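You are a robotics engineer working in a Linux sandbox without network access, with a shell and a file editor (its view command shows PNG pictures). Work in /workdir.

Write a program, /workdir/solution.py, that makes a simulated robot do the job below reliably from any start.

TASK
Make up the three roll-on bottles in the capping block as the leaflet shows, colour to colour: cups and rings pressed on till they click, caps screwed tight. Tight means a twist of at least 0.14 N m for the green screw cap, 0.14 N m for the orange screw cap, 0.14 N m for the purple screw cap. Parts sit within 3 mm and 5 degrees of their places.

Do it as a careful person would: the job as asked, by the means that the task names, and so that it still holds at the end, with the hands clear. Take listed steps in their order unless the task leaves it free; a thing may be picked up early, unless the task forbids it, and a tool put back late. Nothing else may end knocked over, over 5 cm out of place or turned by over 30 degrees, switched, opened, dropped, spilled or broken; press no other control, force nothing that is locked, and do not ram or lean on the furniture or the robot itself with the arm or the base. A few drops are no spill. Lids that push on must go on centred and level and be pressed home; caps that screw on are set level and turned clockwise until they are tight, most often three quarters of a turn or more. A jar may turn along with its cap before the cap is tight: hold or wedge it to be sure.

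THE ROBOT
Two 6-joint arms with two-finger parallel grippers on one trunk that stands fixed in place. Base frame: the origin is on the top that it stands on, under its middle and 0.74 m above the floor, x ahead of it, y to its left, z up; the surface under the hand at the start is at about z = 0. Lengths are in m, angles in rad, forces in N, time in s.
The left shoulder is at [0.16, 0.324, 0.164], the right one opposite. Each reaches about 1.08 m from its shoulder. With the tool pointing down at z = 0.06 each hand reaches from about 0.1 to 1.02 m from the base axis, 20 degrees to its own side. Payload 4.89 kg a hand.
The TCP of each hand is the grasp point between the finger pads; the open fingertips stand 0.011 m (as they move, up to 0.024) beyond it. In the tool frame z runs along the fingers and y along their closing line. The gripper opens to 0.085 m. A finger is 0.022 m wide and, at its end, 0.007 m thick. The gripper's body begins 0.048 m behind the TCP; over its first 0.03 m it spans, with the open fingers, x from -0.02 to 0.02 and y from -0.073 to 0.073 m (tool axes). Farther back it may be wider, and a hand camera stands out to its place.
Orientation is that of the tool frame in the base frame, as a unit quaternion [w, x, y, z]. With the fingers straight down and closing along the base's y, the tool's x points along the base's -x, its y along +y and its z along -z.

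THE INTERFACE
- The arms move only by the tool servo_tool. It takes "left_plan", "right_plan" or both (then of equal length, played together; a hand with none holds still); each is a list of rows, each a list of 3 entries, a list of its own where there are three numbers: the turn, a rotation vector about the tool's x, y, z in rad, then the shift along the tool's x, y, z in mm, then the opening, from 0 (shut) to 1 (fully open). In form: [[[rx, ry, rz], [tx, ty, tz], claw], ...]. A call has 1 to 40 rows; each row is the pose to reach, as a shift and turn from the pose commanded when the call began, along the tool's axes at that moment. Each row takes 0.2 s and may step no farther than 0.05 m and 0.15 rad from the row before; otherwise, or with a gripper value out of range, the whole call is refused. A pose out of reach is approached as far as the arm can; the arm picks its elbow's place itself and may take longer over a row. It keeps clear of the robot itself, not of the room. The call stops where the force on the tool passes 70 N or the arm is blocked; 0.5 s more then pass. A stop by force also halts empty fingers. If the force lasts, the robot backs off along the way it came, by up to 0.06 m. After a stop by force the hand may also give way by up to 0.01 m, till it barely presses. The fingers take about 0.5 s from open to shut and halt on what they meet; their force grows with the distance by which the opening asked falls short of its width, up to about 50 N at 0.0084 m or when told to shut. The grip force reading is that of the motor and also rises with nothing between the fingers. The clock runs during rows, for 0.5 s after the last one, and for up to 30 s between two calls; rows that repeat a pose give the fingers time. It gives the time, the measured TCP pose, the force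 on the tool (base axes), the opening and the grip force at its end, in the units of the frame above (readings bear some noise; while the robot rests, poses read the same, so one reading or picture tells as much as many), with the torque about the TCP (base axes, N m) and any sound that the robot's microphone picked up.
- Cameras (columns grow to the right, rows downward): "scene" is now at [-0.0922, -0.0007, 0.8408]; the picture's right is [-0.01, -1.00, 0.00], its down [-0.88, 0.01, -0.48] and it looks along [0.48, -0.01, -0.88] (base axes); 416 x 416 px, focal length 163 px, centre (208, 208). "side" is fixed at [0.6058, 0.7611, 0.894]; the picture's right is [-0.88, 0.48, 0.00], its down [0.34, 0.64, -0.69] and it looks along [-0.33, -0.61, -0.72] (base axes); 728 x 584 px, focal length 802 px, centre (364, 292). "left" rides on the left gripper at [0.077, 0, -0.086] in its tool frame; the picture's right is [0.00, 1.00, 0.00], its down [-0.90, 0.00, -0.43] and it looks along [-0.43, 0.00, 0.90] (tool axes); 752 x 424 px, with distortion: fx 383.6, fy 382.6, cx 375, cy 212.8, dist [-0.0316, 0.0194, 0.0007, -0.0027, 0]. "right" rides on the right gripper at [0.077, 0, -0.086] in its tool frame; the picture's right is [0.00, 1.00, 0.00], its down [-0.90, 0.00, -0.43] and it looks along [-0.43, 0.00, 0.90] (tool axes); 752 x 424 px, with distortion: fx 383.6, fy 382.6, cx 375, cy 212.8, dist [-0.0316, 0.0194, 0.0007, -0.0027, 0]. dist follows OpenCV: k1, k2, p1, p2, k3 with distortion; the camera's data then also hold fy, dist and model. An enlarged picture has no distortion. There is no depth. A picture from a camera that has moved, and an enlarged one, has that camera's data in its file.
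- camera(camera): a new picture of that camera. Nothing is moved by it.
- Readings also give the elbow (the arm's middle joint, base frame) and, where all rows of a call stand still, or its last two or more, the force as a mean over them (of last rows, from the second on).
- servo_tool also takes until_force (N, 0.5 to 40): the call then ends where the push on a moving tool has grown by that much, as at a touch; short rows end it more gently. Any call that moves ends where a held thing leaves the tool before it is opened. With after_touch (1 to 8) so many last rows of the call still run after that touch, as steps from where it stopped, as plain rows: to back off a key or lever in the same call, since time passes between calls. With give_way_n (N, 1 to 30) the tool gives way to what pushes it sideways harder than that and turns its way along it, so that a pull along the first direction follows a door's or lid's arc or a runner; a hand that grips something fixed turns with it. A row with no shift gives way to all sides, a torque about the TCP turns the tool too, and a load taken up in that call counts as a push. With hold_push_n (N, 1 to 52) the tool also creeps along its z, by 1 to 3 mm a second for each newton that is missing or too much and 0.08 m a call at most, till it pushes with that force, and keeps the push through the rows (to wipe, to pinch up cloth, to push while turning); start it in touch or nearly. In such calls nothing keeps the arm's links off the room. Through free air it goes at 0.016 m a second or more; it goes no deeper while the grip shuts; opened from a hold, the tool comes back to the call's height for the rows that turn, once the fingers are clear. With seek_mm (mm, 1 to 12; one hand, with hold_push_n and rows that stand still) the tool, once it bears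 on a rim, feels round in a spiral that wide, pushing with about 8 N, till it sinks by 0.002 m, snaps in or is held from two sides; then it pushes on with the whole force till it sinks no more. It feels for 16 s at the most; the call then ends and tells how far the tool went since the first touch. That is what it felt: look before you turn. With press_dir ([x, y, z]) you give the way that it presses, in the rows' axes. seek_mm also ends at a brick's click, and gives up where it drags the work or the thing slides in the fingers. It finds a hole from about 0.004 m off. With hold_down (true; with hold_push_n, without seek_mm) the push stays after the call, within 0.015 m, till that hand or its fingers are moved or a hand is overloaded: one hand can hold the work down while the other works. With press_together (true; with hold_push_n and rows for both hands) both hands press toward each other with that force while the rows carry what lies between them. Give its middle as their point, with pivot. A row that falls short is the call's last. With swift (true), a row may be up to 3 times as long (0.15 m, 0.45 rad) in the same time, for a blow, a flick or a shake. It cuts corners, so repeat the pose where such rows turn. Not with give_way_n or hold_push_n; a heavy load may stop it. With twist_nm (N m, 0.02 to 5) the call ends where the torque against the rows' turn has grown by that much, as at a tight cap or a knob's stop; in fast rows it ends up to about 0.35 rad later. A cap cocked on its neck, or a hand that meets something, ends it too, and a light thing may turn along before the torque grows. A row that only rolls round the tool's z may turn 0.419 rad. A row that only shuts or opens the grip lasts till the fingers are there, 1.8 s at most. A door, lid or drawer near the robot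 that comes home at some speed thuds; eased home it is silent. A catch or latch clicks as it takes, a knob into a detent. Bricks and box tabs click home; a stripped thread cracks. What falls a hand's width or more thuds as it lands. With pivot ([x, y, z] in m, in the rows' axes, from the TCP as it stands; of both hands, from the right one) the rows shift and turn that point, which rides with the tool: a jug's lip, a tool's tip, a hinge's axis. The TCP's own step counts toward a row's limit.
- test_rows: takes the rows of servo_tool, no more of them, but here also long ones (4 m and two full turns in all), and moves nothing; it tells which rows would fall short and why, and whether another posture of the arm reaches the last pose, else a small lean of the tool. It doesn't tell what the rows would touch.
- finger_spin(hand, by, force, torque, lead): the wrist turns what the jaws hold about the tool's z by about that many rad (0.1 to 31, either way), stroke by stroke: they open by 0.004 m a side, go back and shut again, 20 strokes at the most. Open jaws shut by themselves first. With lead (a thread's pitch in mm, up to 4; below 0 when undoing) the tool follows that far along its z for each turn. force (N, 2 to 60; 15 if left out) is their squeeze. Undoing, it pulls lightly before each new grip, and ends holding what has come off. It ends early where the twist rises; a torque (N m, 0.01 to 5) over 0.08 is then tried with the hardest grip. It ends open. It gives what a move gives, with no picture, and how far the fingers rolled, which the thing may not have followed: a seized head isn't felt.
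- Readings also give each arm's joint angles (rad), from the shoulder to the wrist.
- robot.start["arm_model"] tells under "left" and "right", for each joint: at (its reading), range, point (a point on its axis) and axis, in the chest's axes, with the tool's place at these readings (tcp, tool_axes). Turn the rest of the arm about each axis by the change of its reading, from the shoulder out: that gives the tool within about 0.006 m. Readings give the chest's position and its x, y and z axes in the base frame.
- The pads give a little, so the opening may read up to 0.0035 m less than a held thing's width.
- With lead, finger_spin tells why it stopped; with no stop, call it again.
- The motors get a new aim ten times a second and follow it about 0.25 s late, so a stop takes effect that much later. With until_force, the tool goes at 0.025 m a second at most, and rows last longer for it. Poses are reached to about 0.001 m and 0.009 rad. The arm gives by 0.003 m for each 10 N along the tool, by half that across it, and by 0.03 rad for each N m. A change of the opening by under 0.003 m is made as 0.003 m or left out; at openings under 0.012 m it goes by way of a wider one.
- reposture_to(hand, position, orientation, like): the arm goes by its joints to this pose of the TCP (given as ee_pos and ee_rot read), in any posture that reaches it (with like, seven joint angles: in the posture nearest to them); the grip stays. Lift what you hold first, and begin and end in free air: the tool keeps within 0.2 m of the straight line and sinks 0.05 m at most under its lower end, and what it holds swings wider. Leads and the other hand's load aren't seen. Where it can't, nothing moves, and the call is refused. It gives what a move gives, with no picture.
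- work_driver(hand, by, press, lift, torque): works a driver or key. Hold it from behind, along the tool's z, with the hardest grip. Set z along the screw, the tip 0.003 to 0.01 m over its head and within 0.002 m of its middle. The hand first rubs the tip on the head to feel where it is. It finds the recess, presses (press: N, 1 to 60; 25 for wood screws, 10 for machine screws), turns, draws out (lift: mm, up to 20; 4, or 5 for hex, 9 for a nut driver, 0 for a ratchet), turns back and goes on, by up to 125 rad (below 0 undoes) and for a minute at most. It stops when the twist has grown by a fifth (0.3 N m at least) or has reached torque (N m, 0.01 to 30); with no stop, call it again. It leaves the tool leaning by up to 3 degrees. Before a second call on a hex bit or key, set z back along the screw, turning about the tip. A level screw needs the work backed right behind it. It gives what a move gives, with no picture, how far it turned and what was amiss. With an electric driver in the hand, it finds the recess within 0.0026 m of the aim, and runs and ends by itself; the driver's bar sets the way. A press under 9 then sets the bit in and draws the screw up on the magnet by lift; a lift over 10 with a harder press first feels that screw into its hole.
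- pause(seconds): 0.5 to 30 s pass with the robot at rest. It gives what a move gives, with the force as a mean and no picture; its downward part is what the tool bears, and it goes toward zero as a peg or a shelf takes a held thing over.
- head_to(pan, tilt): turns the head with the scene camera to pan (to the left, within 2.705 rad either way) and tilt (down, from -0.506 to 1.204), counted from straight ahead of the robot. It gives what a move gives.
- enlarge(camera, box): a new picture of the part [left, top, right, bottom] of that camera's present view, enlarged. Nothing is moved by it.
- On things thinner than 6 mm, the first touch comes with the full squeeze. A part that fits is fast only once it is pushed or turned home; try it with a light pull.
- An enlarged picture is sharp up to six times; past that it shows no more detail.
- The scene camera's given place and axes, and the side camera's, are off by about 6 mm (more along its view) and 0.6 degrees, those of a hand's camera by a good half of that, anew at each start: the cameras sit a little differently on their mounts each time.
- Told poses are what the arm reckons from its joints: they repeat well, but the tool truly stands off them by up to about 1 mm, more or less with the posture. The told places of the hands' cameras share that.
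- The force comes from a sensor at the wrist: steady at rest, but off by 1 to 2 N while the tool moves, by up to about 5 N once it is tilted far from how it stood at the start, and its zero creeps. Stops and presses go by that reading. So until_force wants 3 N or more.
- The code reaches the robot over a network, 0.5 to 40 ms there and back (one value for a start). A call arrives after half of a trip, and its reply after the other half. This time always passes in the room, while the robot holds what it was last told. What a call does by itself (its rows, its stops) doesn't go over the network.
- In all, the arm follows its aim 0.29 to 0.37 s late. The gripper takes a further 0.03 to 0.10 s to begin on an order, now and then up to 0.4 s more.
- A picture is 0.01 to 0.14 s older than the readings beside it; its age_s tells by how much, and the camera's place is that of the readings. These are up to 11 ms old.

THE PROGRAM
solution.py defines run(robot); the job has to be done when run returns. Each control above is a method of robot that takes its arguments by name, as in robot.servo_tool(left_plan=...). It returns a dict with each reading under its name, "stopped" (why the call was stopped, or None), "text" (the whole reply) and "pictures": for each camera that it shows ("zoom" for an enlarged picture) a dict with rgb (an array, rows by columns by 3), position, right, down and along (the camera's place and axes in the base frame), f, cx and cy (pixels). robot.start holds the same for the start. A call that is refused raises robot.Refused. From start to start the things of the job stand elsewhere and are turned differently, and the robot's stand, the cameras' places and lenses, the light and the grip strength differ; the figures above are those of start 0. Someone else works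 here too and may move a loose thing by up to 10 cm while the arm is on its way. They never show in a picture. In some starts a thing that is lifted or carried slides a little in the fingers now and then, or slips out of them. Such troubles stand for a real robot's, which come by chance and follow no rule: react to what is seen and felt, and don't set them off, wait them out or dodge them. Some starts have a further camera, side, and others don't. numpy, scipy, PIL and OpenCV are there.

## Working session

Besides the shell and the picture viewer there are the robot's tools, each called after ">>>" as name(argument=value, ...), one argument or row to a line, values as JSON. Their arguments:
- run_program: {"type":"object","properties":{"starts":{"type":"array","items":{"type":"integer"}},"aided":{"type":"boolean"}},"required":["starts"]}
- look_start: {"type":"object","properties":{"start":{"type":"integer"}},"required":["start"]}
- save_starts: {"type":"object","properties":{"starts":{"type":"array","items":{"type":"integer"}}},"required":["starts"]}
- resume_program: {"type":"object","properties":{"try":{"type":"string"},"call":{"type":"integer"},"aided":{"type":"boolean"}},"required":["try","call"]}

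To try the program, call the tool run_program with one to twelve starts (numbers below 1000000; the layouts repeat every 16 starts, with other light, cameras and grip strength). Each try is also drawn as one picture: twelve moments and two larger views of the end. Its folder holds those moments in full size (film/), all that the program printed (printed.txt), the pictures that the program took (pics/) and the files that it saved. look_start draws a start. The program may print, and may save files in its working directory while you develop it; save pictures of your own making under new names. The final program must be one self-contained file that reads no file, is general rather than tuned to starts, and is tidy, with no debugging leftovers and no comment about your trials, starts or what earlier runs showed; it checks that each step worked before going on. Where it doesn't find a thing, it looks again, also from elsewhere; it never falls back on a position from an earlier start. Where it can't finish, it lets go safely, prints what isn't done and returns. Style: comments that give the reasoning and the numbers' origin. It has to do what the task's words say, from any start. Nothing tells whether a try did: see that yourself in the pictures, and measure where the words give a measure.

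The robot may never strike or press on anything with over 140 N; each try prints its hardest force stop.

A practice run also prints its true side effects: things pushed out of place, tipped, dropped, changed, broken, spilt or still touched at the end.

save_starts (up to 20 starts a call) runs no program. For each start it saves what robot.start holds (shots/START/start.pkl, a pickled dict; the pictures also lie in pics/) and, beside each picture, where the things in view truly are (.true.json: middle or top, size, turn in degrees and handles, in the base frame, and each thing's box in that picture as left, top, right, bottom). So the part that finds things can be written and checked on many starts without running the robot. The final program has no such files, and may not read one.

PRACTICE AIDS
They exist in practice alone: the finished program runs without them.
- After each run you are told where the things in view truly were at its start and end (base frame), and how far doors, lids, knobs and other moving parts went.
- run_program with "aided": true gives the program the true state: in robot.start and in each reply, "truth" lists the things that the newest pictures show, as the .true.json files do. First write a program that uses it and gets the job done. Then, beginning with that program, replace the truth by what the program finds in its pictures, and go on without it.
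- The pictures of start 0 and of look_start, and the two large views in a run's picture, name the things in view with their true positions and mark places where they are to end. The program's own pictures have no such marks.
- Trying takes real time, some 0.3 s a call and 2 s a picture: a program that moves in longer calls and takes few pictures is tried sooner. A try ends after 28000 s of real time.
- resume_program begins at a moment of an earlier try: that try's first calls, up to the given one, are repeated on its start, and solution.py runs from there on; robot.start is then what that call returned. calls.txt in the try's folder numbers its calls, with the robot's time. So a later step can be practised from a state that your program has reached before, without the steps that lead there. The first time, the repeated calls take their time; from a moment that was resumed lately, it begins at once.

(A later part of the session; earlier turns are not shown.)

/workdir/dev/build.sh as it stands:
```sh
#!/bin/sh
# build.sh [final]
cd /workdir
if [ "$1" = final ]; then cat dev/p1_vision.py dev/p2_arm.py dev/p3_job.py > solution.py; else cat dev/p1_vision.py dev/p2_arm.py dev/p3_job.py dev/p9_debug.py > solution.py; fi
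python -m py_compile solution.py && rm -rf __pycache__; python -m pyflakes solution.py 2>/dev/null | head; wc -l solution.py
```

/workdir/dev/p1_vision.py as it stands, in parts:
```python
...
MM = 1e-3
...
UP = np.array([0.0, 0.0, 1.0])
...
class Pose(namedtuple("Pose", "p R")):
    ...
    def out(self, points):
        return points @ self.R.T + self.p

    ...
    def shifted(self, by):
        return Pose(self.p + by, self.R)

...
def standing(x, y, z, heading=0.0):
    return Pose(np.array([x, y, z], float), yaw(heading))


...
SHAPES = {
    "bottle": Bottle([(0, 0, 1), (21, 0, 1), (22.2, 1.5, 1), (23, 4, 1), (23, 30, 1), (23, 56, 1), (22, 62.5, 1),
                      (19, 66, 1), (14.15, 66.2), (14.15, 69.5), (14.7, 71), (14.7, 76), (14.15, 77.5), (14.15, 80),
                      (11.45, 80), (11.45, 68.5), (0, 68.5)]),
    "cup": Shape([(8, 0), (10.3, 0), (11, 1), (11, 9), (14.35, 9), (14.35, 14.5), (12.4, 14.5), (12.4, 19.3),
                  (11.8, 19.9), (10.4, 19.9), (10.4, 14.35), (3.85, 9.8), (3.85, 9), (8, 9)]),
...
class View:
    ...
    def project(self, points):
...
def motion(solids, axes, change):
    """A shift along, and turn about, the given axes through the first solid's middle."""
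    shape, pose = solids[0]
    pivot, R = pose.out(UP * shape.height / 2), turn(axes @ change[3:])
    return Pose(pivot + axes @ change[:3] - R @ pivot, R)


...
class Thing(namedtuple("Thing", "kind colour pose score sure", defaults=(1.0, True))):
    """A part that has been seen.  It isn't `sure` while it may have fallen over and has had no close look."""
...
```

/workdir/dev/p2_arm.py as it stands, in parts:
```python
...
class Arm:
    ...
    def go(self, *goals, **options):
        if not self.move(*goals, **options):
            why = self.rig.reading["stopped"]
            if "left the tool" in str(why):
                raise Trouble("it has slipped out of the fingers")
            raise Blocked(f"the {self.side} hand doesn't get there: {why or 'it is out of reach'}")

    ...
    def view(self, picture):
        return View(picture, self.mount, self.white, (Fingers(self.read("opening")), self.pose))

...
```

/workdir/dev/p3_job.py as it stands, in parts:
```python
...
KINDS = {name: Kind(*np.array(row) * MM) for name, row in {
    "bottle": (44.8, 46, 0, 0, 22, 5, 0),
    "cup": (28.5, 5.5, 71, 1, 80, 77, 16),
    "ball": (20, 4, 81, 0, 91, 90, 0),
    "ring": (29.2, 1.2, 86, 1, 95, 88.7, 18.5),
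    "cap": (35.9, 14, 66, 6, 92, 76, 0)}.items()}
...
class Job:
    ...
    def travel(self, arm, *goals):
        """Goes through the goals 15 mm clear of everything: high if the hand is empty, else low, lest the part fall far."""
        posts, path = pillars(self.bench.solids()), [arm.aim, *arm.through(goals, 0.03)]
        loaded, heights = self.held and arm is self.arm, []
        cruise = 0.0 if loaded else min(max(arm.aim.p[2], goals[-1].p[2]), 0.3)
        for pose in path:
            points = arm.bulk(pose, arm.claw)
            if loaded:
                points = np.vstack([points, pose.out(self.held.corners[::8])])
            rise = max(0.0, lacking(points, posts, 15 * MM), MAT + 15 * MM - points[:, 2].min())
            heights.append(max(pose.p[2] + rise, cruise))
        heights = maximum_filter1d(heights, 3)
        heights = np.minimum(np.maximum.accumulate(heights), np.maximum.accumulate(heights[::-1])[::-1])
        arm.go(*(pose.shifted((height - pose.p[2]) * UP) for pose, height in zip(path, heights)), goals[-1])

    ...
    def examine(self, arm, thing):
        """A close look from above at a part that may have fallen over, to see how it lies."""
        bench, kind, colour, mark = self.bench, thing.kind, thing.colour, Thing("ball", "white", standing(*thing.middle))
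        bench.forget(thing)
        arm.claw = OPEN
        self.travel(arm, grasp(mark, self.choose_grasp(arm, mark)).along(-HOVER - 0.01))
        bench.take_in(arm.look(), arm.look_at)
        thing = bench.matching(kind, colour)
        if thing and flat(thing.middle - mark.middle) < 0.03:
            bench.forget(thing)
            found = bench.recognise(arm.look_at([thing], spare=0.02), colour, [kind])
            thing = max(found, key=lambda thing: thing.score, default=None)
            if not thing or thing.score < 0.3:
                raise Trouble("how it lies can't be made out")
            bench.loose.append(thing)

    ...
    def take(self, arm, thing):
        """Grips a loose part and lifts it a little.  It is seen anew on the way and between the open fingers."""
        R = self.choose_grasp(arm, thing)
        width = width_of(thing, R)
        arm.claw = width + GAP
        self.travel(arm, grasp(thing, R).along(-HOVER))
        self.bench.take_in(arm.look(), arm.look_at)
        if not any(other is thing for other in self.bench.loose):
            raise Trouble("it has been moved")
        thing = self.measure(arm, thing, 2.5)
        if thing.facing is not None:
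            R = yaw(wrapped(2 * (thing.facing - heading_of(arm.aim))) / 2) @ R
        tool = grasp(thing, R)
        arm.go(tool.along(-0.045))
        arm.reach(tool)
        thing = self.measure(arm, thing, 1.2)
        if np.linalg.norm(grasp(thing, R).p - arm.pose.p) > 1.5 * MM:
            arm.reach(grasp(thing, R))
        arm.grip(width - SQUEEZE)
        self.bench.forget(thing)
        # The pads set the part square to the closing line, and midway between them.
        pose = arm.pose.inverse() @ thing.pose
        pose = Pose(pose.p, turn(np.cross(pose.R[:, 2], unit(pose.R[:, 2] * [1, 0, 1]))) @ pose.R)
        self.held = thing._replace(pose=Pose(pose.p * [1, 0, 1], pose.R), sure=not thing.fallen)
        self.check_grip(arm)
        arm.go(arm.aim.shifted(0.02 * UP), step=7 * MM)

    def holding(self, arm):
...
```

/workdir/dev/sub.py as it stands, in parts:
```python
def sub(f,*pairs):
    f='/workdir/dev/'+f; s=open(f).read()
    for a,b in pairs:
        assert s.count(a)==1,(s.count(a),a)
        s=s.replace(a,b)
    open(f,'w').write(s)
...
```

```bash
cd /workdir && sed -n 1,380p dev/p1_vision.py
```

```text
"""Makes up three roll-on bottles in the capping block: bottles, cups, balls, rings, caps.

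Everything is found with the two hand cameras, by fitting the parts' known shapes to the
edges in their pictures.  Lengths are in metres unless a name or comment says millimetres.
"""
from collections import namedtuple
from functools import lru_cache
from itertools import product
from operator import attrgetter

import cv2
import numpy as np
from scipy.ndimage import gaussian_filter1d, maximum_filter1d
from scipy.optimize import least_squares
from scipy.spatial.transform import Rotation

MM = 1e-3
DEG = np.pi / 180
UP = np.array([0.0, 0.0, 1.0])
DOWN = np.diag([-1.0, 1.0, -1.0])   # tool axes with the fingers down, closing along the base's y
COLOURS = ("green", "orange", "purple")
MAT = 8 * MM                        # the top of the parts' mats; the bench is at z = 0


# ---------------------------------------------------------------- geometry

def turn(vector):
    return Rotation.from_rotvec(vector).as_matrix()


def rotvec(matrix):
    return Rotation.from_matrix(matrix).as_rotvec()


def yaw(angle):
    return turn([0.0, 0.0, angle])


def pitch(angle):
    return turn([0.0, angle, 0.0])


def unit(vectors):
    return vectors / (np.linalg.norm(vectors, axis=-1, keepdims=True) + 1e-12)


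def flat(vector):
    """The length of a vector seen from above."""
    return float(np.hypot(vector[0], vector[1]))


def wrapped(angle):
    return (angle + np.pi) % (2 * np.pi) - np.pi


def lean_of(axis):
    """The smallest turn, as a rotation vector, that takes the vertical into this axis."""
    return unit(np.cross(UP, axis)) * np.arccos(np.clip(axis[2], -1, 1))


class Pose(namedtuple("Pose", "p R")):
    """A frame: its origin and its axes (columns) in the frame that it is given in."""

    def out(self, points):
        return points @ self.R.T + self.p

    def into(self, points):
        return (points - self.p) @ self.R

    def __matmul__(self, other):
        return Pose(self.out(other.p), self.R @ other.R)

    def inverse(self):
        return Pose(-self.p @ self.R, self.R.T)

    def shifted(self, by):
        return Pose(self.p + by, self.R)

    def along(self, by):
        return self.shifted(by * self.R[:, 2])

    def tilt(self):
        return float(np.arccos(np.clip(self.R[2, 2], -1, 1)))

    def heading(self):
        return float(np.arctan2(self.R[1, 0], self.R[0, 0]))


def standing(x, y, z, heading=0.0):
    return Pose(np.array([x, y, z], float), yaw(heading))


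def slack(x=0.0, y=0.0, z=0.0, about_x=0.0, about_y=0.0, about_z=0.0):
    """How far a thing may be from where it is thought to be, given in mm and degrees."""
    return np.array([x * MM, y * MM, z * MM, about_x * DEG, about_y * DEG, about_z * DEG])


def rectangle(half_x, half_y, corner=0.0):
    """Points counter-clockwise round a rectangle with rounded corners, and the piece of line that each stands for."""
    points, pieces = [], []
    x, y = half_x - corner, half_y - corner
    for u, s in product(np.linspace(-0.85, 0.85, 12), (-1, 1)):
        points += [[s * half_x, u * y, 0], [u * x, s * half_y, 0]]
        pieces += [[0, s * y / 6, 0], [-s * x / 6, 0, 0]]
    for a in (np.arange(16) + 0.5) * np.pi / 8 if corner else ():
        c, s = np.cos(a), np.sin(a)
        points.append([np.sign(c) * x + corner * c, np.sign(s) * y + corner * s, 0])
        pieces.append(np.array([-s, c, 0]) * corner * np.pi / 8)
    return np.array(points), np.array(pieces, float)


# ---------------------------------------------------------------- the things' shapes

class Shape:
    """A section swept round the z axis; the origin is the middle of the part's foot.

    The section is a list of (radius, height) in mm, counter-clockwise.  A third entry of 1 makes
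    that ring the bottle's flattened oval: a superellipse, with the radius along y.
    """
    GRID = 10                       # cells per mm of the picture of the section that answers `contains`
    FLATTEN, POWER = 33 / 46, 3.23  # the oval's depth over its width, and its exponent

    def __init__(self, section):
        rows = np.array([tuple(row) + (0.0,) * (3 - len(row)) for row in section], float)
        self.height = rows[:, 1].max() * MM
        outer = rows[:rows[:, 1].argmax() + 1]
        self.ovals = outer[:, 1] * MM, outer[:, 2]
        self._mesh(rows * [MM, MM, 1])
        self.radius = np.hypot(*self.corners[:, :2].T).max()
        cells = np.zeros((int(rows[:, 1].max() + 3) * self.GRID, int(rows[:, 0].max() + 3) * self.GRID), np.uint8)
        cv2.fillPoly(cells, [np.round((rows[:, :2] + [0, 1]) * self.GRID).astype(np.int32)], 1)
        # Shrunk by 0.2 mm, so that a line of sight that grazes a face doesn't count as hidden.
        self.cells = cv2.erode(cells, np.ones((5, 5), np.uint8)) > 0

    def _radius(self, x, y, oval):
        power = 2 + oval * (self.POWER - 2)
        return (np.abs(x / (1 + oval * (self.FLATTEN - 1))) ** power + np.abs(y) ** power) ** (1 / power)

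    def _mesh(self, rows):
        angles = np.arange(64) * np.pi / 32
        x, y = np.cos(angles), np.sin(angles)
        reach = rows[:, :1] / self._radius(x, y, rows[:, 2:])
        v = np.dstack([reach * x, reach * y, np.broadcast_to(rows[:, 1:2], reach.shape)])
        beside, above = np.roll(v, -1, 1), np.roll(v, -1, 0)
        across = np.roll(beside, -1, 0)
        self.faces = np.stack([v, beside, across, above], 2)
        areas = np.cross(across - v, above - beside) / 2
        self.normals = unit(areas)
        spots = []
        for low, high, area in zip((v + beside)[:, ::4] / 2, (above + across)[:, ::4] / 2, areas[:, ::4]):
            count = 1 + int(np.linalg.norm(high - low, axis=1).max() / (3 * MM))
            spots += [np.c_[low + (high - low) * (k + 0.5) / count, area * 4 / count] for k in range(count)]
        self.spots, self.spot_areas = np.hsplit(np.vstack(spots), 2)
        self.corners = v.reshape(-1, 3)
        # Two faces that meet at more than 33 degrees are lit differently enough to show an edge.
        self.creases = (self.normals * np.roll(self.normals, 1, 0)).sum(2) < np.cos(33 * DEG)

    def contains(self, points):
        radius = self._radius(points[..., 0], points[..., 1], np.interp(points[..., 2], *self.ovals))
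        i = np.clip(np.round((points[..., 2] / MM + 1) * self.GRID), 0, self.cells.shape[0] - 1)
        j = np.clip(np.round(radius / MM * self.GRID), 0, self.cells.shape[1] - 1)
        return self.cells[i.astype(int), j.astype(int)]

    def lines(self, eye):
        """The outlines and creases that face an eye in the part's frame: the middles of short pieces, and the pieces.

        Seen from the eye, each piece runs so that the plastic's colour is on its left.
        """
        front = (self.normals * (eye - self.faces.mean(2))).sum(2) > 0
        v, beside, above = self.faces[:, :, 0], self.faces[:, :, 1], self.faces[:, :, 3]
        below = np.roll(front, 1, 0)
        ring = ((front != below) | (self.creases & front)) & (np.linalg.norm(beside - v, axis=2) > 0.1 * MM)
        points, pieces = [(v + beside)[ring] / 2], [np.where(below[..., None], v - beside, beside - v)[ring]]
        side = (front != np.roll(front, 1, 1)) & self.normals.any(2)
        for a, b in zip(np.where(front[..., None], above, v)[side], np.where(front[..., None], v, above)[side]):
            count = max(int(round(np.linalg.norm(b - a) / (1.5 * MM))), 1)
            points.append(a + np.outer((np.arange(count) + 0.5) / count, b - a))
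            pieces.append(np.tile((b - a) / count, (count, 1)))
        return np.vstack(points), np.vstack(pieces)

    def patches(self, eye):
        """Points spread over the faces that face an eye, and the area that each stands for."""
        shown = (self.spot_areas * unit(eye - self.spots)).sum(1)
        return self.spots[shown > 0], shown[shown > 0]

    def coloured(self, points):
        return np.ones(len(points), bool)


class Bottle(Shape):
    """Has the same white label on both broad faces, and looks white inside."""
    HALF, LOW, HIGH = 17.6, 10.2, 54.4      # the label's half width and its edges' heights, mm

    def _wrap(self, points):
        y = points[:, 1]
        x = -23.1 * self.FLATTEN * (1 - np.abs(y / 23.1) ** self.POWER) ** (1 / self.POWER)
        return np.c_[x, y, points[:, 0] + (self.LOW + self.HIGH) / 2] * MM

    def lines(self, eye):
        points, pieces = super().lines(eye)
        edge, along = rectangle((self.HIGH - self.LOW) / 2, self.HALF)
        label = self._wrap(edge)
        run, back = label - self._wrap(edge + along), [-1, -1, 1]
        return np.vstack([points, label, label * back]), np.vstack([pieces, run, run * back])

    def coloured(self, points):
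        x, y, z = points.T / MM
        label = (np.abs(y) < self.HALF) & (z > self.LOW) & (z < self.HIGH)
        return ~label & ~((np.hypot(x, y) < 11) & (z > 60))


class Ball(Shape):
    """Is white, so any colour is outside its outline."""

    def lines(self, eye):
        points, pieces = super().lines(eye)
        return points, -pieces


# Sections measured on enlarged side views and close-ups of the parts.
SHAPES = {
    "bottle": Bottle([(0, 0, 1), (21, 0, 1), (22.2, 1.5, 1), (23, 4, 1), (23, 30, 1), (23, 56, 1), (22, 62.5, 1),
                      (19, 66, 1), (14.15, 66.2), (14.15, 69.5), (14.7, 71), (14.7, 76), (14.15, 77.5), (14.15, 80),
                      (11.45, 80), (11.45, 68.5), (0, 68.5)]),
    "cup": Shape([(8, 0), (10.3, 0), (11, 1), (11, 9), (14.35, 9), (14.35, 14.5), (12.4, 14.5), (12.4, 19.3),
                  (11.8, 19.9), (10.4, 19.9), (10.4, 14.35), (3.85, 9.8), (3.85, 9), (8, 9)]),
    "ball": Ball([(10 * np.sin(a), 10 - 10 * np.cos(a)) for a in np.linspace(0, np.pi, 21)]),
    "ring": Shape([(12.9, 0), (14.65, 0), (14.65, 8.6), (11.5, 11.1), (8.8, 11.1), (12.9, 5.5)]),
    "cap": Shape([(15.3, 0), (18.15, 0), (18.15, 35.2), (17.3, 38.7), (15.9, 40.4), (14.1, 41.7), (7, 43.6), (0, 44),
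                  (0, 42), (15.3, 36)]),
}


class Block:
    """The capping block.  Its origin is on the bench under the middle pocket; x points away from the labels."""
    HALF, POCKET = np.array([0.058, 0.124]), np.array([17.5, 24]) * MM      # half sizes
    PITCH, FLOOR = 78 * MM, 14 * MM         # from pocket to pocket; the height of a pocket's floor
    LABEL = -36 * MM                        # the labels' x; they measure 20 by 60 mm
    radius, height = 0.137, 36 * MM

    def contains(self, points):
        x, y, z = np.moveaxis(points, -1, 0)
        pocket = (np.abs(x) < self.POCKET[0]) & (np.abs((y / self.PITCH + 0.5) % 1 - 0.5) * self.PITCH < self.POCKET[1])
        top = np.where(pocket, self.FLOOR, self.height) - 0.5 * MM
        return (np.abs(x) < self.HALF[0]) & (np.abs(y) < self.HALF[1]) & (z < top)

    def label(self, slot):
        return np.array([self.LABEL, slot * self.PITCH, self.height])

    def lines(self, eye):
        label, pocket = rectangle(9.85 * MM, 29.7 * MM), rectangle(*self.POCKET, 7.4 * MM)
        points = [np.vstack([label[0] + self.label(slot), pocket[0] + self.label(slot) * [0, 1, 1]])
                  for slot in (-1, 0, 1)]
        return np.vstack(points), np.vstack([label[1], pocket[1]] * 3)


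BLOCK = Block()


def tip_depth(opening):
    """How far the fingertips stand beyond the TCP: they swing on links 57 mm long."""
    return -0.0325 + np.sqrt(0.05715 ** 2 - (0.5 * opening - 0.0056) ** 2)


class Fingers:
    """The pads and their links, in the tool's frame, as something that hides what lies behind it."""
    radius, height = 0.09, 0.0

    def __init__(self, opening):
        self.half, self.tip = opening / 2, tip_depth(opening)

    def contains(self, points):
        x, y, back = np.abs(points[..., 0]), np.abs(points[..., 1]) - self.half, self.tip - points[..., 2]
        pad = (x < 0.012) & (y > -0.0006) & (y < 0.0085) & (back > -0.001)
        link = (x < 0.012) & (y > 0) & (y < 0.015) & (back > 0.005)
        knuckle = (x < 0.021) & (y > -0.001) & (y < 0.045) & (back > 0.033)
        return pad | link | knuckle


def hidden(points, eye, solids):
    """Which points an eye can't see for the solids, a list of (shape, pose)."""
    result = np.zeros(len(points), bool)
    ways = unit(eye - points)
    for shape, pose in solids:
        middle, reach = pose.out(UP * shape.height / 2), np.hypot(shape.radius, shape.height / 2)
        along = ((middle - points) * ways).sum(1)
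        near = ~result & (np.linalg.norm(points + along[:, None] * ways - middle, axis=1) < reach)
        if near.any():
            steps = np.clip(along[near, None] + np.linspace(-reach, reach, 90), 0.3 * MM, None)
            result[near] = shape.contains(pose.into(points[near, None] + steps[..., None] * ways[near, None])).any(1)
    return result


# ---------------------------------------------------------------- pictures

def sample(image, pixels):
    grid = pixels.astype(np.float32).reshape(len(pixels), -1, 2)
    values = cv2.remap(image, grid[..., 0], grid[..., 1], cv2.INTER_LINEAR, borderMode=cv2.BORDER_REPLICATE)
    return values.reshape(pixels.shape[:-1] + image.shape[2:])


def white_of(rgb):
    """The colour of the light: that of the brightest pale things in view (bench, block, labels)."""
    pixels = cv2.blur(rgb.astype(np.float32), (3, 3))[::4, ::4].reshape(-1, 3)
    pale = pixels[(pixels.min(1) > 0.55 * pixels.max(1)) & (pixels.max(1) < 250)]
    white = np.median(pale[pale.sum(1) >= np.percentile(pale.sum(1), 80)], 0)
    return white / white.mean()


class View:
    """A picture with its camera.  `mount` is how far the camera truly sits from its told place."""

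    def __init__(self, picture, mount, white, fingers):
        self.picture, self.rgb = picture, picture["rgb"].astype(np.float32)
        self.size = np.array(self.rgb.shape[1::-1])
        axes = np.array([picture["right"], picture["down"], picture["along"]]).T
        self.told = Pose(np.array(picture["position"], float), turn(rotvec(axes)))
        self.f = np.array([picture["f"], picture.get("fy", picture["f"])])
        self.centre = np.array([picture["cx"], picture["cy"]]) - 0.5    # told from the first pixel's corner
        self.dist = np.array(picture.get("dist", np.zeros(5)), float)
        self.remount(mount)
        self.fingers = fingers
        self.balanced = cv2.GaussianBlur(self.rgb, (0, 0), 1.0) / white.astype(np.float32)
        self.tints = {}
        self.vivid = cv2.GaussianBlur(np.max([self.tint(colour) for colour in COLOURS], 0), (0, 0), 1.0)

    def remount(self, mount):
        self.camera = self.told @ Pose(mount[:3], turn(mount[3:6]))
        self.eye = self.camera.p

    def project(self, points):
        q = self.camera.into(points)
        x, y = (np.clip(q[..., k] / np.maximum(q[..., 2], MM), -3, 3) for k in (0, 1))
        k1, k2, p1, p2, k3 = self.dist
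        r2 = x * x + y * y
        grow = 1 + np.minimum(r2, 2) * (k1 + np.minimum(r2, 2) * (k2 + np.minimum(r2, 2) * k3))
        bent = [x * grow + 2 * p1 * x * y + p2 * (r2 + 2 * x * x), y * grow + p1 * (r2 + 2 * y * y) + 2 * p2 * x * y]
        return np.stack(bent, -1) * self.f + self.centre

    def on_level(self, pixels, z):
        """Where the pixels' lines of sight meet the level z."""
        plain = cv2.undistortPoints(((pixels - self.centre) / self.f).reshape(-1, 1, 2), np.eye(3), self.dist)[:, 0]
        rays = np.c_[plain, np.ones(len(plain))] @ self.camera.R.T
        places = self.eye + rays * (z - self.eye[2]) / np.minimum(rays[:, 2:], -0.05)
        return places.reshape(pixels.shape[:-1] + (3,))

    def within(self, pixels, margin=4):
        return ((pixels > margin) & (pixels < self.size - 1 - margin)).all(-1)

    def sees(self, points, solids):
        return self.within(self.project(points)) & ~hidden(points, self.eye, [self.fingers, *solids])

    def scale(self, points):
        """Pixels per metre at these points."""
        return self.f[0] / self.camera.into(points)[..., 2]

    def tint(self, colour):
        """About 1 on plastic of that colour, lit or shaded, and 0 on everything otherwise coloured."""
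        if colour not in self.tints:
            r, g, b = np.moveaxis(self.balanced, -1, 0)
            top = self.balanced.max(-1) + 6     # the 6 keeps the grain of black things from counting as colour
            if colour == "white":
                raw = np.minimum(1.2 - 4 * (top - 6 - self.balanced.min(-1)) / top, 2 * top / np.percentile(top, 95))
            elif colour == "green":
                raw = (g - np.maximum(r, b)) / top / 0.4
            elif colour == "purple":
                raw = np.minimum(b - g, 3 * (r - g)) / top / 0.5
            else:
                raw = np.minimum(r - b, 2 * (r - g)) / top / 0.8
            self.tints[colour] = np.clip((raw - 0.2) / 0.5, 0, 1).astype(np.float32)
        return self.tints[colour]

    def slopes(self, blur):
        """The products of the picture's slopes (xx, xy, yy), summed over the colours."""
        soft = cv2.GaussianBlur(self.rgb, (0, 0), blur)
        x, y = (cv2.Sobel(soft, -1, *order, scale=blur / 8) for order in ((1, 0), (0, 1)))
        return np.dstack([(x * x).sum(2), (x * y).sum(2), (y * y).sum(2)])

    def normals(self, points, pieces):
        """For pieces of line: their pixels, their normals (to the left) and their shares of the whole length."""
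```

```bash
cd /workdir && sed -n 380,730p dev/p1_vision.py
```

```text
        """For pieces of line: their pixels, their normals (to the left) and their shares of the whole length."""
        pixels = self.project(points)
        along = self.project(points + pieces) - pixels
        lengths = np.linalg.norm(along, axis=1)
        return pixels, unit(along[:, ::-1] * [1, -1]), lengths / lengths.sum()

    def colour_is_left(self, pixels, normal):
        """False where a line through the pixels has colour on its right only.  Flanks are pale, so a little counts."""
        return 0.15 + 3 * sample(self.vivid, pixels + 2 * normal) > sample(self.vivid, pixels - 2 * normal)

    def edges(self, points, pieces, reach):
        """For each point of a line: the best edge within `reach` pixels, the line's normal and a weight."""
        pixels, normal, _ = self.normals(points, pieces)
        along = normal[:, ::-1] * [-1, 1]
        steps = np.arange(-int(2 * reach) - 7, int(2 * reach) + 8) / 2
        strip = pixels[:, None] + steps[:, None] * normal[:, None]
        profile = np.mean([sample(self.rgb, strip + k * along[:, None]) for k in np.arange(-2, 3)], 0)
        slope = 2 * np.linalg.norm(gaussian_filter1d(profile, 1.8, axis=1, order=1), axis=2)[:, 5:-5]
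        steps = steps[6:-6]
        middle = slope[:, 1:-1]
        score = middle * (middle >= slope[:, :-2]) * (middle > slope[:, 2:]) * np.exp(-0.5 * (steps / reach) ** 2)
        score *= self.colour_is_left(strip[:, 6:-6], normal[:, None])
        rows, best = np.arange(len(score)), score.argmax(1)
        a, b, c = (slope[rows, best + k] for k in range(3))
        found = (score.max(1) > 0) & self.within(pixels)
        offset = np.where(found, steps[best] + 0.25 * (a - c) / np.minimum(a - 2 * b + c, -1e-6), 0)
        # Grain makes slopes of up to 2 levels a pixel; from 6 on an edge is certain.
        return pixels + offset[:, None] * normal, normal, found * np.clip((b - 2) / 4, 0, 1)

    def lines(self, solids, others):
        """Points and pieces of the solids' lines that are in view, in the base frame."""
        each = [(pose, *shape.lines(pose.into(self.eye))) for shape, pose in solids]
        points = np.vstack([pose.out(points) for pose, points, _ in each])
        pieces = np.vstack([pieces @ pose.R.T for pose, _, pieces in each])
        seen = self.sees(points, [*solids, *others])
        return points[seen], pieces[seen]

    def patches(self, shape, pose, others):
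        """Of a part's patches in view: pixels, areas in pixels, which are coloured, and their share of its face."""
        points, areas = shape.patches(pose.into(self.eye))
        placed = pose.out(points)
        outer = ~hidden(placed, self.eye, [(shape, pose)])
        seen = outer & self.sees(placed, others)
        slant = unit(placed[seen] - self.eye) @ self.camera.R[:, 2]
        return (self.project(placed[seen]), areas[seen] * self.scale(placed[seen]) ** 2 / slant,
                shape.coloured(points[seen]), areas[seen].sum() / areas[outer].sum())

    def cover(self, shape, pose, colour, others=()):
        """The share of a part that is in view, and the share of that which has the colour it should have."""
        pixels, areas, coloured, share = self.patches(shape, pose, others)
        if not len(pixels):
            return 0.0, 0.0
        return share, np.average((sample(self.tint(colour), pixels) > 0.4) == coloured, weights=areas)


# ---------------------------------------------------------------- fitting shapes to pictures

Fit = namedtuple("Fit", "pose agree")


def motion(solids, axes, change):
    """A shift along, and turn about, the given axes through the first solid's middle."""
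    shape, pose = solids[0]
    pivot, R = pose.out(UP * shape.height / 2), turn(axes @ change[3:])
    return Pose(pivot + axes @ change[:3] - R @ pivot, R)


def carried(solids, by):
    return [(shape, by @ pose) for shape, pose in solids]


def fit(view, solids, doubt, others=(), axes=np.eye(3), start=np.zeros(6), reach=1.2 * MM):
    """Lays the lines of solids that are fixed to each other on the picture's edges.

    `doubt` is their slack along `axes`.  Gives the first one's pose and the share of the lines that
    have an edge within a pixel.
    """
    doubt = np.maximum(doubt, 1e-7)
    x, agree = start / doubt, 0.0
    first = max(reach * view.scale(solids[0][1].p), 2.5)
    for pixels in (*np.geomspace(first, 2.0, 3), 2.0):
        now = motion(solids, axes, x * doubt)
        points, pieces = view.lines(carried(solids, now), others)
        if len(points) < 12:
            return Fit(now @ solids[0][1], 0.0)
        edge, normal, weight = view.edges(points, pieces, pixels)
        share, points = view.normals(points, pieces)[2], now.into(points)

        def misses(x):
            return ((view.project(motion(solids, axes, x * doubt).out(points)) - edge) * normal).sum(1)

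        miss = misses(x)
        jacobian = np.stack([(misses(x + 0.01 * e) - miss) / 0.01 for e in np.eye(6)], 1)
        step = np.zeros(6)
        for width in np.geomspace(pixels, pixels / 3, 5):
            # Neighbouring points err together, so all of them count as some 25 of 0.3 pixels each.
            w = weight / (1 + ((miss + jacobian @ step) / width) ** 2) ** 2 * 25 * share / 0.3 ** 2
            step = -np.linalg.solve(jacobian.T @ (w[:, None] * jacobian) + np.eye(6), jacobian.T @ (w * miss) + x)
        x = x + step
        agree = share @ (weight / (1 + ((miss + jacobian @ step) / 1.2) ** 4) - ~view.colour_is_left(edge, normal))
    return Fit(motion(solids, axes, x * doubt) @ solids[0][1], agree)


def find(view, solids, doubt, others=(), axes=np.eye(3)):
    """As `fit`, but also from the best poses of a grid out to twice the slack, as a part has many like edges."""
    best = fit(view, solids, doubt, others, axes)
    points, pieces = view.lines(solids, others)
    if len(points) < 12:
        return best
    some = slice(None, None, 1 + len(points) // 120)
    pixels, normal, share = view.normals(points[some], pieces[some])
    flows = 1e4 * (np.array([view.project(motion(solids, axes, 1e-4 * e).out(points[some])) for e in np.eye(6)]) - pixels)
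    # A step of the grid moves the lines sideways by 0.9 mm; the edges are blurred to meet them.
    scale = view.scale(solids[0][1].p)
    step = 0.9 * MM * scale / np.sqrt((flows * normal).sum(2) ** 2 @ share + 1e-6)
    cells = np.array(list(product(*(range(-n, n + 1) for n in (2 * doubt / step).astype(int)))))
    slopes, (x, y), scores = view.slopes(max(1.0, 0.4 * MM * scale)), normal.T, []
    for some_cells in np.array_split(cells, 1 + len(cells) // 2000):
        moved = pixels + np.tensordot(some_cells * step, flows, 1)
        xx, xy, yy = np.moveaxis(sample(slopes, moved), -1, 0)
        # Near 1 on an edge that runs along the line, whatever its contrast above the grain's.
        across = (xx * x * x + 2 * xy * x * y + yy * y * y) / (xx + yy + 16)
        scores.append(view.colour_is_left(moved, normal) * across @ share)
    scores = np.concatenate(scores)
    for _ in range(min(3, len(cells) - 1)):
        cell = cells[scores.argmax()]
        scores[np.abs(cells - cell).max(1) <= 1] = 0
        other = fit(view, solids, doubt, others, axes, cell * step)
        best = other if other.agree > best.agree + 0.03 else best
    return best


# ---------------------------------------------------------------- finding things anew

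class Thing(namedtuple("Thing", "kind colour pose score sure", defaults=(1.0, True))):
    """A part that has been seen.  It isn't `sure` while it may have fallen over and has had no close look."""

    @property
    def solid(self):
        return SHAPES[self.kind], self.pose

    @property
    def middle(self):
        return self.pose.out(UP * SHAPES[self.kind].height / 2)

    @property
    def corners(self):
        return self.pose.out(SHAPES[self.kind].corners)

    @property
    def fallen(self):
        """Up to 25 degrees off upright, as on a mat's edge, a part can still be gripped as if it stood."""
        return self.pose.tilt() > 25 * DEG

    @property
    def facing(self):
        """The heading that a tool must have (or the opposite one) to grip it; None where any will do."""
        x, y, z = self.pose.R[:, 2]
        if abs(z) < np.cos(25 * DEG):
            return float(np.arctan2(y, x))
        return self.pose.heading() if self.kind == "bottle" else None

    def resting(self, view, level):
        """The part moved along its line of sight, which a picture tells least well, till it rests on the level."""
        sight = view.eye - self.middle
        return self._replace(pose=self.pose.shifted(sight * (level - self.corners[:, 2].min()) / sight[2]))


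SCORE = attrgetter("score")
Blob = namedtuple("Blob", "colour centre area mask known")


def blobs(view, colour, known, bridge=0):
    """The patches of a colour outside the known ones; pieces less than `bridge` pixels apart count as one.

    They lack the pixel by which blur spreads a colour over the dark mats.
    """
    outer = ((view.tint(colour) > 0.6) & (known == 0)).astype(np.uint8)
    inner = cv2.erode(outer, cv2.getStructuringElement(cv2.MORPH_CROSS, (3, 3)))
    pieces = cv2.dilate(outer, np.ones((bridge, bridge), np.uint8)) if bridge else inner
    numbers = cv2.connectedComponents(pieces)[1] * inner
    masks = [numbers == k for k in np.flatnonzero(np.bincount(numbers.ravel()) > 100) if k]
    return [Blob(colour, np.argwhere(mask).mean(0)[::-1], mask.sum(), mask.astype(np.float32), known) for mask in masks]


def overlap(view, blob, shape, pose, others, reach=0):
    """The share of their joint area that a blob and a part's coloured faces have in common.

    The part may be shifted in the picture by `reach` pixels; gives also that shift.
    """
    pixels, areas, coloured, share = view.patches(shape, pose, others)
    if share < 0.5:
        return 0.0, np.zeros(2)
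    areas = areas * coloured * (sample(blob.known, pixels) == 0)
    shifts = np.array(list(product(np.linspace(-reach, reach, 9), repeat=2)))
    common = sample(blob.mask, pixels + shifts[:, None]) @ areas - 0.01 * np.linalg.norm(shifts, axis=1)
    most = min(common.max(), blob.area)
    return most / (areas.sum() + blob.area - most), shifts[common.argmax()]


def lay_on(view, blob, kind, R, level, others):
    """A guess that a blob is such a part, turned by R and resting on that level."""
    shape = SHAPES[kind]
    middle = R @ UP * shape.height / 2
    height = level + middle[2] - (shape.corners @ R[2]).min()
    centre = view.on_level(blob.centre, height)
    for reach in (0.4, 0.1):
        score, shift = overlap(view, blob, shape, Pose(centre - middle, R), others, reach * np.sqrt(blob.area))
        centre = view.on_level(view.project(centre) + shift, height)
    return Thing(kind, blob.colour, Pose(centre - middle, R), score)


def guesses(view, blob, kind, tilt, level, others):
    """The two ways in which a part at that tilt fills a blob best: its two ends fill much the same area."""
    def laid(R, rolls):
        return [lay_on(view, blob, kind, R @ yaw(roll * DEG), level, others)
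                for roll in (rolls if kind == "bottle" else [0])]

    things = [thing for heading in range(0, 360, 20 if tilt % 180 else 360)
              for thing in laid(yaw(heading * DEG) @ pitch(tilt * DEG), (0, 90))]
    for _ in range(2):
        if things:
            best = max(laid(max(things, key=SCORE).pose.R, range(-40, 41, 10)), key=SCORE)
            things = [thing for thing in things if (best.pose.inverse() @ thing.pose).tilt() > 50 * DEG]
            yield best


def judge(view, blob, guess, others):
    """A guess fitted to the picture's edges, with a score: about 1 if it is clearly right, under 0.2 if it is wrong."""
    if guess.pose.tilt() % np.pi < DEG:
        doubt, axes = slack(3, 3, 5, about_z=7 * (guess.kind == "bottle")), np.eye(3)
    else:
        doubt, axes = slack(1.5, 1.5, 6, 8, 8, 6), turn(lean_of(unit(view.eye - guess.middle)))
    shape = SHAPES[guess.kind]
    pose, score = find(view, [guess.solid], doubt, others, axes)
    # Any round shape fits a blob's outline, so a guess counts for more the more line it accounts for.
    points, pieces = view.lines([(shape, pose)], others)
    length = np.linalg.norm(view.project(points + pieces) - view.project(points), axis=1).sum()
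    score *= np.sqrt(length / np.sqrt(4 * np.pi * blob.area)) * overlap(view, blob, shape, pose, others)[0] ** 2
    # Parts mostly rest on end or on their side, which decides where the picture doesn't.
    score *= 1 if abs(wrapped(4 * pose.tilt())) < 4 * 5 * DEG else 0.85
    # Nor do they sink into other things, by more than the 6 mm that a picture may be wrong about height.
    spots = pose.out(shape.spots) + 6 * MM * UP
    score *= 0.5 if any(solid.contains(at.into(spots)).mean() > 0.03 for solid, at in others) else 1
    return guess._replace(pose=pose, score=score)


def identify(view, blob, kinds, tilts, levels, others):
    """The part that a blob most likely is: rough guesses by its area, then the likeliest by their lines."""
    rough = [guess for way in product(kinds, tilts, levels) for guess in guesses(view, blob, *way, others)]
    least = max(0.4, 0.8 * max(map(SCORE, rough)))
    best = max((judge(view, blob, guess, others) for guess in rough if guess.score >= least), key=SCORE, default=None)
    return max(best, judge(view, blob, best, others), key=SCORE) if best else rough[0]._replace(score=0.0)


def try_ball(view, guess, others):
    pose, agree = fit(view, [(SHAPES["ball"], guess)], slack(3, 3, 4), others, reach=2.5 * MM)
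    seen, right = view.cover(SHAPES["ball"], pose, "white", others)
    return Thing("ball", "white", pose, agree * right * (seen > 0.8))


def spot_balls(view, others, level):
    """Balls, which may be as pale as the bench: each edge votes for the centres that it could lie round."""
    slopes = view.slopes(1.2)
    strength = slopes[..., 0] + slopes[..., 2]
    rows, columns = np.nonzero(strength > 9)
    xx, xy, yy = slopes[rows, columns].T
    angle = np.arctan2(2 * xy, xx - yy) / 2
    pixels, normal = np.c_[columns, rows].astype(float), np.c_[np.cos(angle), np.sin(angle)]
    level += 0.011
    # Away from the picture's middle a ball is drawn out along the radius.
    stretch = np.sqrt(1 + (((pixels - view.centre) / view.f * normal).sum(1)) ** 2)
    radius = 0.01 * view.scale(view.on_level(pixels, level)) * stretch
    votes = np.zeros(strength.shape, np.float32)
    for sign in (-1, 1):
        at = np.round(pixels + sign * radius[:, None] * normal).astype(int)
        inside = view.within(at)
        np.add.at(votes, (at[inside, 1], at[inside, 0]), 1 / np.maximum(radius[inside], 6))
    votes = cv2.GaussianBlur(votes, (0, 0), 2.5) * cv2.blur(view.tint("white"), (15, 15))
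    balls = []
    for _ in range(8):
        peak = cv2.minMaxLoc(votes)[3]
        cv2.circle(votes, peak, 15, 0, -1)
        guess = Pose(view.on_level(np.array(peak, float), level) - 0.01 * UP, np.eye(3))
        balls.append(try_ball(view, guess, others))
    return balls


def spot_labels(view):
    """The middles of the block's labels by their colours: flat patches of about 60 by 20 mm at its top."""
    labels = {}
    for colour in COLOURS:
        for blob in blobs(view, colour, 0, bridge=5):     # the white lettering all but cuts a label in two
            places = view.on_level(np.argwhere(blob.mask)[:, ::-1], BLOCK.height)
            patch = cv2.convexHull((places[:, :2] / MM).astype(np.float32))
            middle, sides, _ = cv2.minAreaRect(patch)
            square = cv2.contourArea(patch) > 0.88 * sides[0] * sides[1]
            if square and 52 < max(sides) < 63 and 13 < min(sides) < 22:    # a blob lacks its rim
                labels[colour] = np.r_[np.array(middle) * MM, BLOCK.height]
    return labels


def block_from(labels, slots):
    """The block's pose from two or more labels whose slots (-1, 0, 1 along its y) are known, or None."""
    ordered = sorted(labels, key=slots.get)
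    if len(ordered) < 2:
        return None
    along = labels[ordered[-1]] - labels[ordered[0]]
    R = yaw(np.arctan2(-along[0], along[1]))
    places = np.array([labels[colour] - R @ BLOCK.label(slots[colour]) for colour in ordered])
    return Pose(places.mean(0), R) if np.ptp(places, axis=0).max() < 8 * MM else None


def calibrate(views, block, slots, others):
    """The camera's true mount and the block's pose, from views of the block at several heights and turns.

    Gives also the worst view's agreement, which is poor if the block was moved between them.
    """
    doubt = slack(4, 4, 4, 0.4, 0.4, 0.4)   # the makers' figures for a hand camera's mount
    x = np.r_[np.zeros(6), block.p[:2], block.heading()]

    def posed(x):
        for view in views:
            view.remount(x)
        return standing(x[6], x[7], 0.0, x[8])

    def solve(misses, x, width):
        return least_squares(lambda x: np.concatenate([*misses(posed(x)), width * x[:6] / doubt]), x,
                             x_scale=MM, loss="cauchy", f_scale=width).x

    posed(x)
    marks = [(view, BLOCK.label(slots[colour]), view.project(label))
             for view in views for colour, label in spot_labels(view).items()]
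    x = solve(lambda pose: [view.project(pose.out(point)) - pixel for view, point, pixel in marks], x, 3.0)
    for reach in (6, 4, 2, 2):
        pose, found = posed(x), []
        for view in views:
            points, pieces = view.lines([(BLOCK, pose)], others)
            if len(points) < 12:
                return x[:6], pose, 0.0
            found.append((view, pose.into(points), *view.edges(points, pieces, reach)))

        def misses(pose):
            return [((view.project(pose.out(points)) - edge) * normal).sum(1) * (weight > 0.3)
                    for view, points, edge, normal, weight in found]

        x = solve(misses, x, 0.3)
    agree = min(np.mean((np.abs(miss) < 1.5) * seen[-1]) for miss, seen in zip(misses(posed(x)), found))
    return x[:6], posed(x), agree
```

```bash
cd /workdir && sed -n 85,112p runs/023_start67/log.txt | grep -v truth | cut -c1-260
```

```text
      #33 l t=72/79 n=3 [411.4 236.8 121.6] h=-11 l=-0 j7=-0.06 F=[0.6, -0.2, 0.2] Tz=0.01 op=61.3 g=0.1  
      #34 l t=75/81 n=12 [411.7 236.9  76.8] h=-11 l=-0 j7=-0.06 F=[0.5, -0.4, 0.9] Tz=-0.01 op=61.3 g=0.1 {'until_force': 6} 
      measure(left, <orange bottle [411.9 236.6   8.3] h=-11.2 lean=[-0.  0.] mid=[411.9 236.6  48.3] tilt=0 s=1.20>, 1.2)
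        #35 enlarge left
        find view35 ['bottle'] -> fit([412.1 236.7   8.2] h=-11.3 lean=[-0.  0.] agree=0.76) moved [ 0.2  0.1 -0.1] [0.5s]
      measure -> <orange bottle [412.1 236.7   8.2] h=-11.3 lean=[-0.  0.] mid=[412.1 236.7  48.2] tilt=0 s=1.20> [1.4s]
      #36 l t=77/85 n=3 [411.7 236.8  77.1] h=-11 l=-0 j7=-0.06 F=[0.3, -0.3, 0.4] Tz=-0.02 op=44.8 g=16.1  
      #37 l t=79/87 n=5 [411.9 236.4  96.8] h=-11 l=-0 j7=-0.06 F=[0.0, -1.0, -1.3] Tz=-0.01 op=44.8 g=16.3  
  #38 l t=81/89 n=12 [432.9  75.7 119. ] h=-26 l=34 j7=0.02 F=[-1.1, -1.1, -1.6] Tz=-0.1 op=42.1 g=0.1  {'stopped': 'stopped in row 8 (left hand): the held thing left the tool; the commanded pose is now the measured one', 'stopped in row 8 (left hand)': 'the h
PRINT orange bottle: it has slipped out of the fingers
regroup()
  #39 r t=83/91 n=0 [ 314.7 -259.9  490.6] h=-0 l=15 j7=0.08 F=[1.6, -0.4, 0.1] Tz=-0.04 op=85.3 g=0.0 {'seconds': 2} 
```

```bash
cd /workdir && grep -l "left the tool" runs/0*/log.txt | while read f; do echo "$f: $(grep -n 'left the tool' $f | cut -c1-90 | head -3 | tr '\n' '|')"; done; cat dev/sub.py; cat dev/summ.py | head -40; cat dev/ev.sh; ls runs/023_start67 | grep -v "^v[0-9]"
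```

```text
runs/016_start1/log.txt: 199:    #55 l t=108/125 n=5 [411.  200.2  96.7] h=2 l=5 j7=0.25 F=[0.0, -0.2, -1.0] Tz=-0.|
runs/018_start7/log.txt: 293:    #79 l t=148/211 n=14 [424.2 227.2 153.9] h=7 l=-0 j7=0.27 F=[-0.2, -0.8, 0.5] Tz=0|
runs/020_start41/log.txt: 200:    #53 l t=108/136 n=14 [368.3  39.2 139.6] h=1 l=-0 j7=0.64 F=[0.0, 0.4, 0.5] Tz=0.0|
runs/020_start42/log.txt: 292:    #70 l t=139/172 n=12 [391.1  71.1 134.1] h=3 l=0 j7=0.57 F=[0.4, 0.4, 0.2] Tz=-0.0|1450:    #271 r t=565/713 n=5 [ 343.7 -177.9  152.2] h=-0 l=0 j7=0.34 F=[0.4, 0.2, -0.4] T|
runs/021_start48/log.txt: 106:      #35 l t=69/81 n=5 [433.4 319.   95.8] h=-6 l=-0 j7=-0.20 F=[1.2, -0.1, -1.2] Tz=|107:PRINT purple bottle: the left hand was stopped: stopped in row 5 (left hand): the held|
runs/021_start54/log.txt: 321:  #122 l t=219/462 n=4 [318.6 222.5 107.2] h=136 l=15 j7=2.49 F=[0.3, -0.2, 0.4] Tz=-0|
runs/023_start67/log.txt: 109:  #38 l t=81/89 n=12 [432.9  75.7 119. ] h=-26 l=34 j7=0.02 F=[-1.1, -1.1, -1.6] Tz=-0|
def sub(f,*pairs):
    f='/workdir/dev/'+f; s=open(f).read()
    for a,b in pairs:
        assert s.count(a)==1,(s.count(a),a)
        s=s.replace(a,b)
    open(f,'w').write(s)
def cut(f,first,last,new):
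    f='/workdir/dev/'+f; s=open(f).read(); a=s.index(first); b=s.index(last,a) if last else len(s)
    open(f,'w').write(s[:a]+new+s[b:])
# summ.py RUN [start] : one line per part
import sys,glob,re
for d in sorted(glob.glob(f'/workdir/runs/{int(sys.argv[1]):03d}_start{sys.argv[2] if len(sys.argv)>2 else "*"}'),key=lambda d:int(d.split('start')[1])):
    print('==',d.split('/')[-1]); line=''; ctx=''
    for l in open(d+'/log.txt'):
        s=l.strip()
        if s.startswith('fit_part('): print(line) if line else 0; line=s[9:-1].replace(', ',' ')[:10].ljust(10)
        elif m:=re.match(r'(see_held|measure|see_stack|see_top|press|screw|set_in|inspect)\(',s): ctx=m[1]
        elif m:=re.match(r'choose_grasp -> R\(h=(\S+),lean=(\S+)\)',s): line+=f' h{m[1]}/{m[2]}'
        elif m:=re.match(r'find .*agree=([\d.]+)\) moved \[(.*?)\]',s):
            line+=f" {ctx[4:5].upper() if ctx.startswith('see') else 'm'}{m[1][1:]}"+(f"[{','.join(m[2].split())}]" if ctx=='see_held' or max(abs(float(x)) for x in m[2].split())>1.5 and ctx!='measure' else '')
        elif s.startswith('#') and ' t=' in s:
            z=re.search(r'\[(.*?)\]',s)[1].split()[2]
            if 'seek_mm' in s: line+=f' SEEK@{z}'
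            elif m:=re.search(r"until_force': (\d+)\} \{",s): line+=f' uf{m[1]}@{z}'
            elif 'twist_nm' in s: line+=' tw'
            elif 'hold_push' in s: line+=' PUSH'
            if 'left the tool' in s: line+=f' SLIP@{z}'
            if m:=re.search(r"'heard': '(.*?)'",s): line+=' '+m[1]
        elif s.startswith(('PRINT','Traceback','END')): line+=' | '+s[:70]
    print(line)
#!/bin/sh
# ev.sh RUNDIR from-regex n : events only
grep -E "FORCED|PRINT|choose_grasp ->|set_down|take\(|examine\(|GONE|NEW|stopped|out of reach|heard|release" /workdir/runs/$1*/log.txt | grep -v -e truth -e test_rows | sed -e 's/^ *//' -e 's/  */ /g' -e 's/ j7=.*g=[0-9.]*//' -e 's/\[[-0-9. ]*\] h=[-0-9.]* lean=//' -e "s/'stopped': \"stopped in //" -e 's/the force on the tool changed by as much.*/touch/' -e "s/{'until_force': \([0-9]*\)}/uf\1/" -e 's/hand out of reach, approached as far as the arm can//' | awk -v pat="$2" 'f||$0~pat{f=1;print}' | cut -c1-${W:-170} | head -${3:-100}
calls.txt
film
film.png
fits.pkl
log.txt
pics
printed.txt
solution.py
```

```bash
cd /workdir
python - <<'E'
import sys; sys.path.insert(0,'dev')
from sub import *
sub('p3_job.py',
('''        arm.go(arm.aim.shifted(0.02 * UP), step=7 * MM)
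''','''        # High enough that, if it slipped out on the way, the fingertips would pass over it and not knock it down.
        lift = SHAPES[thing.kind].height - KINDS[thing.kind].tip + 4 * MM
        arm.go(arm.aim.shifted(max(lift, 0.02) * UP), step=7 * MM)
'''),
('''        """Goes through the goals 15 mm clear of everything: high if the hand is empty, else low, lest the part fall far."""
''','''        """Goes through the goals 15 mm clear of everything: high with an empty hand, low with a part that may fall."""
'''),
('''        bench, kind, colour, mark = self.bench, thing.kind, thing.colour, Thing("ball", "white", standing(*thing.middle))
''','''        bench, kind, colour = self.bench, thing.kind, thing.colour
        mark = Thing("ball", "white", standing(*thing.middle))      # stands in for it, as a ball has no wrong way up
'''))
sub('p1_vision.py',
('''    flows = 1e4 * (np.array([view.project(motion(solids, axes, 1e-4 * e).out(points[some])) for e in np.eye(6)]) - pixels)
''','''    nudged = np.array([view.project(motion(solids, axes, 1e-4 * e).out(points[some])) for e in np.eye(6)])
    flows = (nudged - pixels) / 1e-4
'''))
E
sh dev/build.sh; awk 'length>120{print FILENAME": "FNR}' dev/p1_vision.py dev/p2_arm.py dev/p3_job.py
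```

```text
1720 solution.py
```

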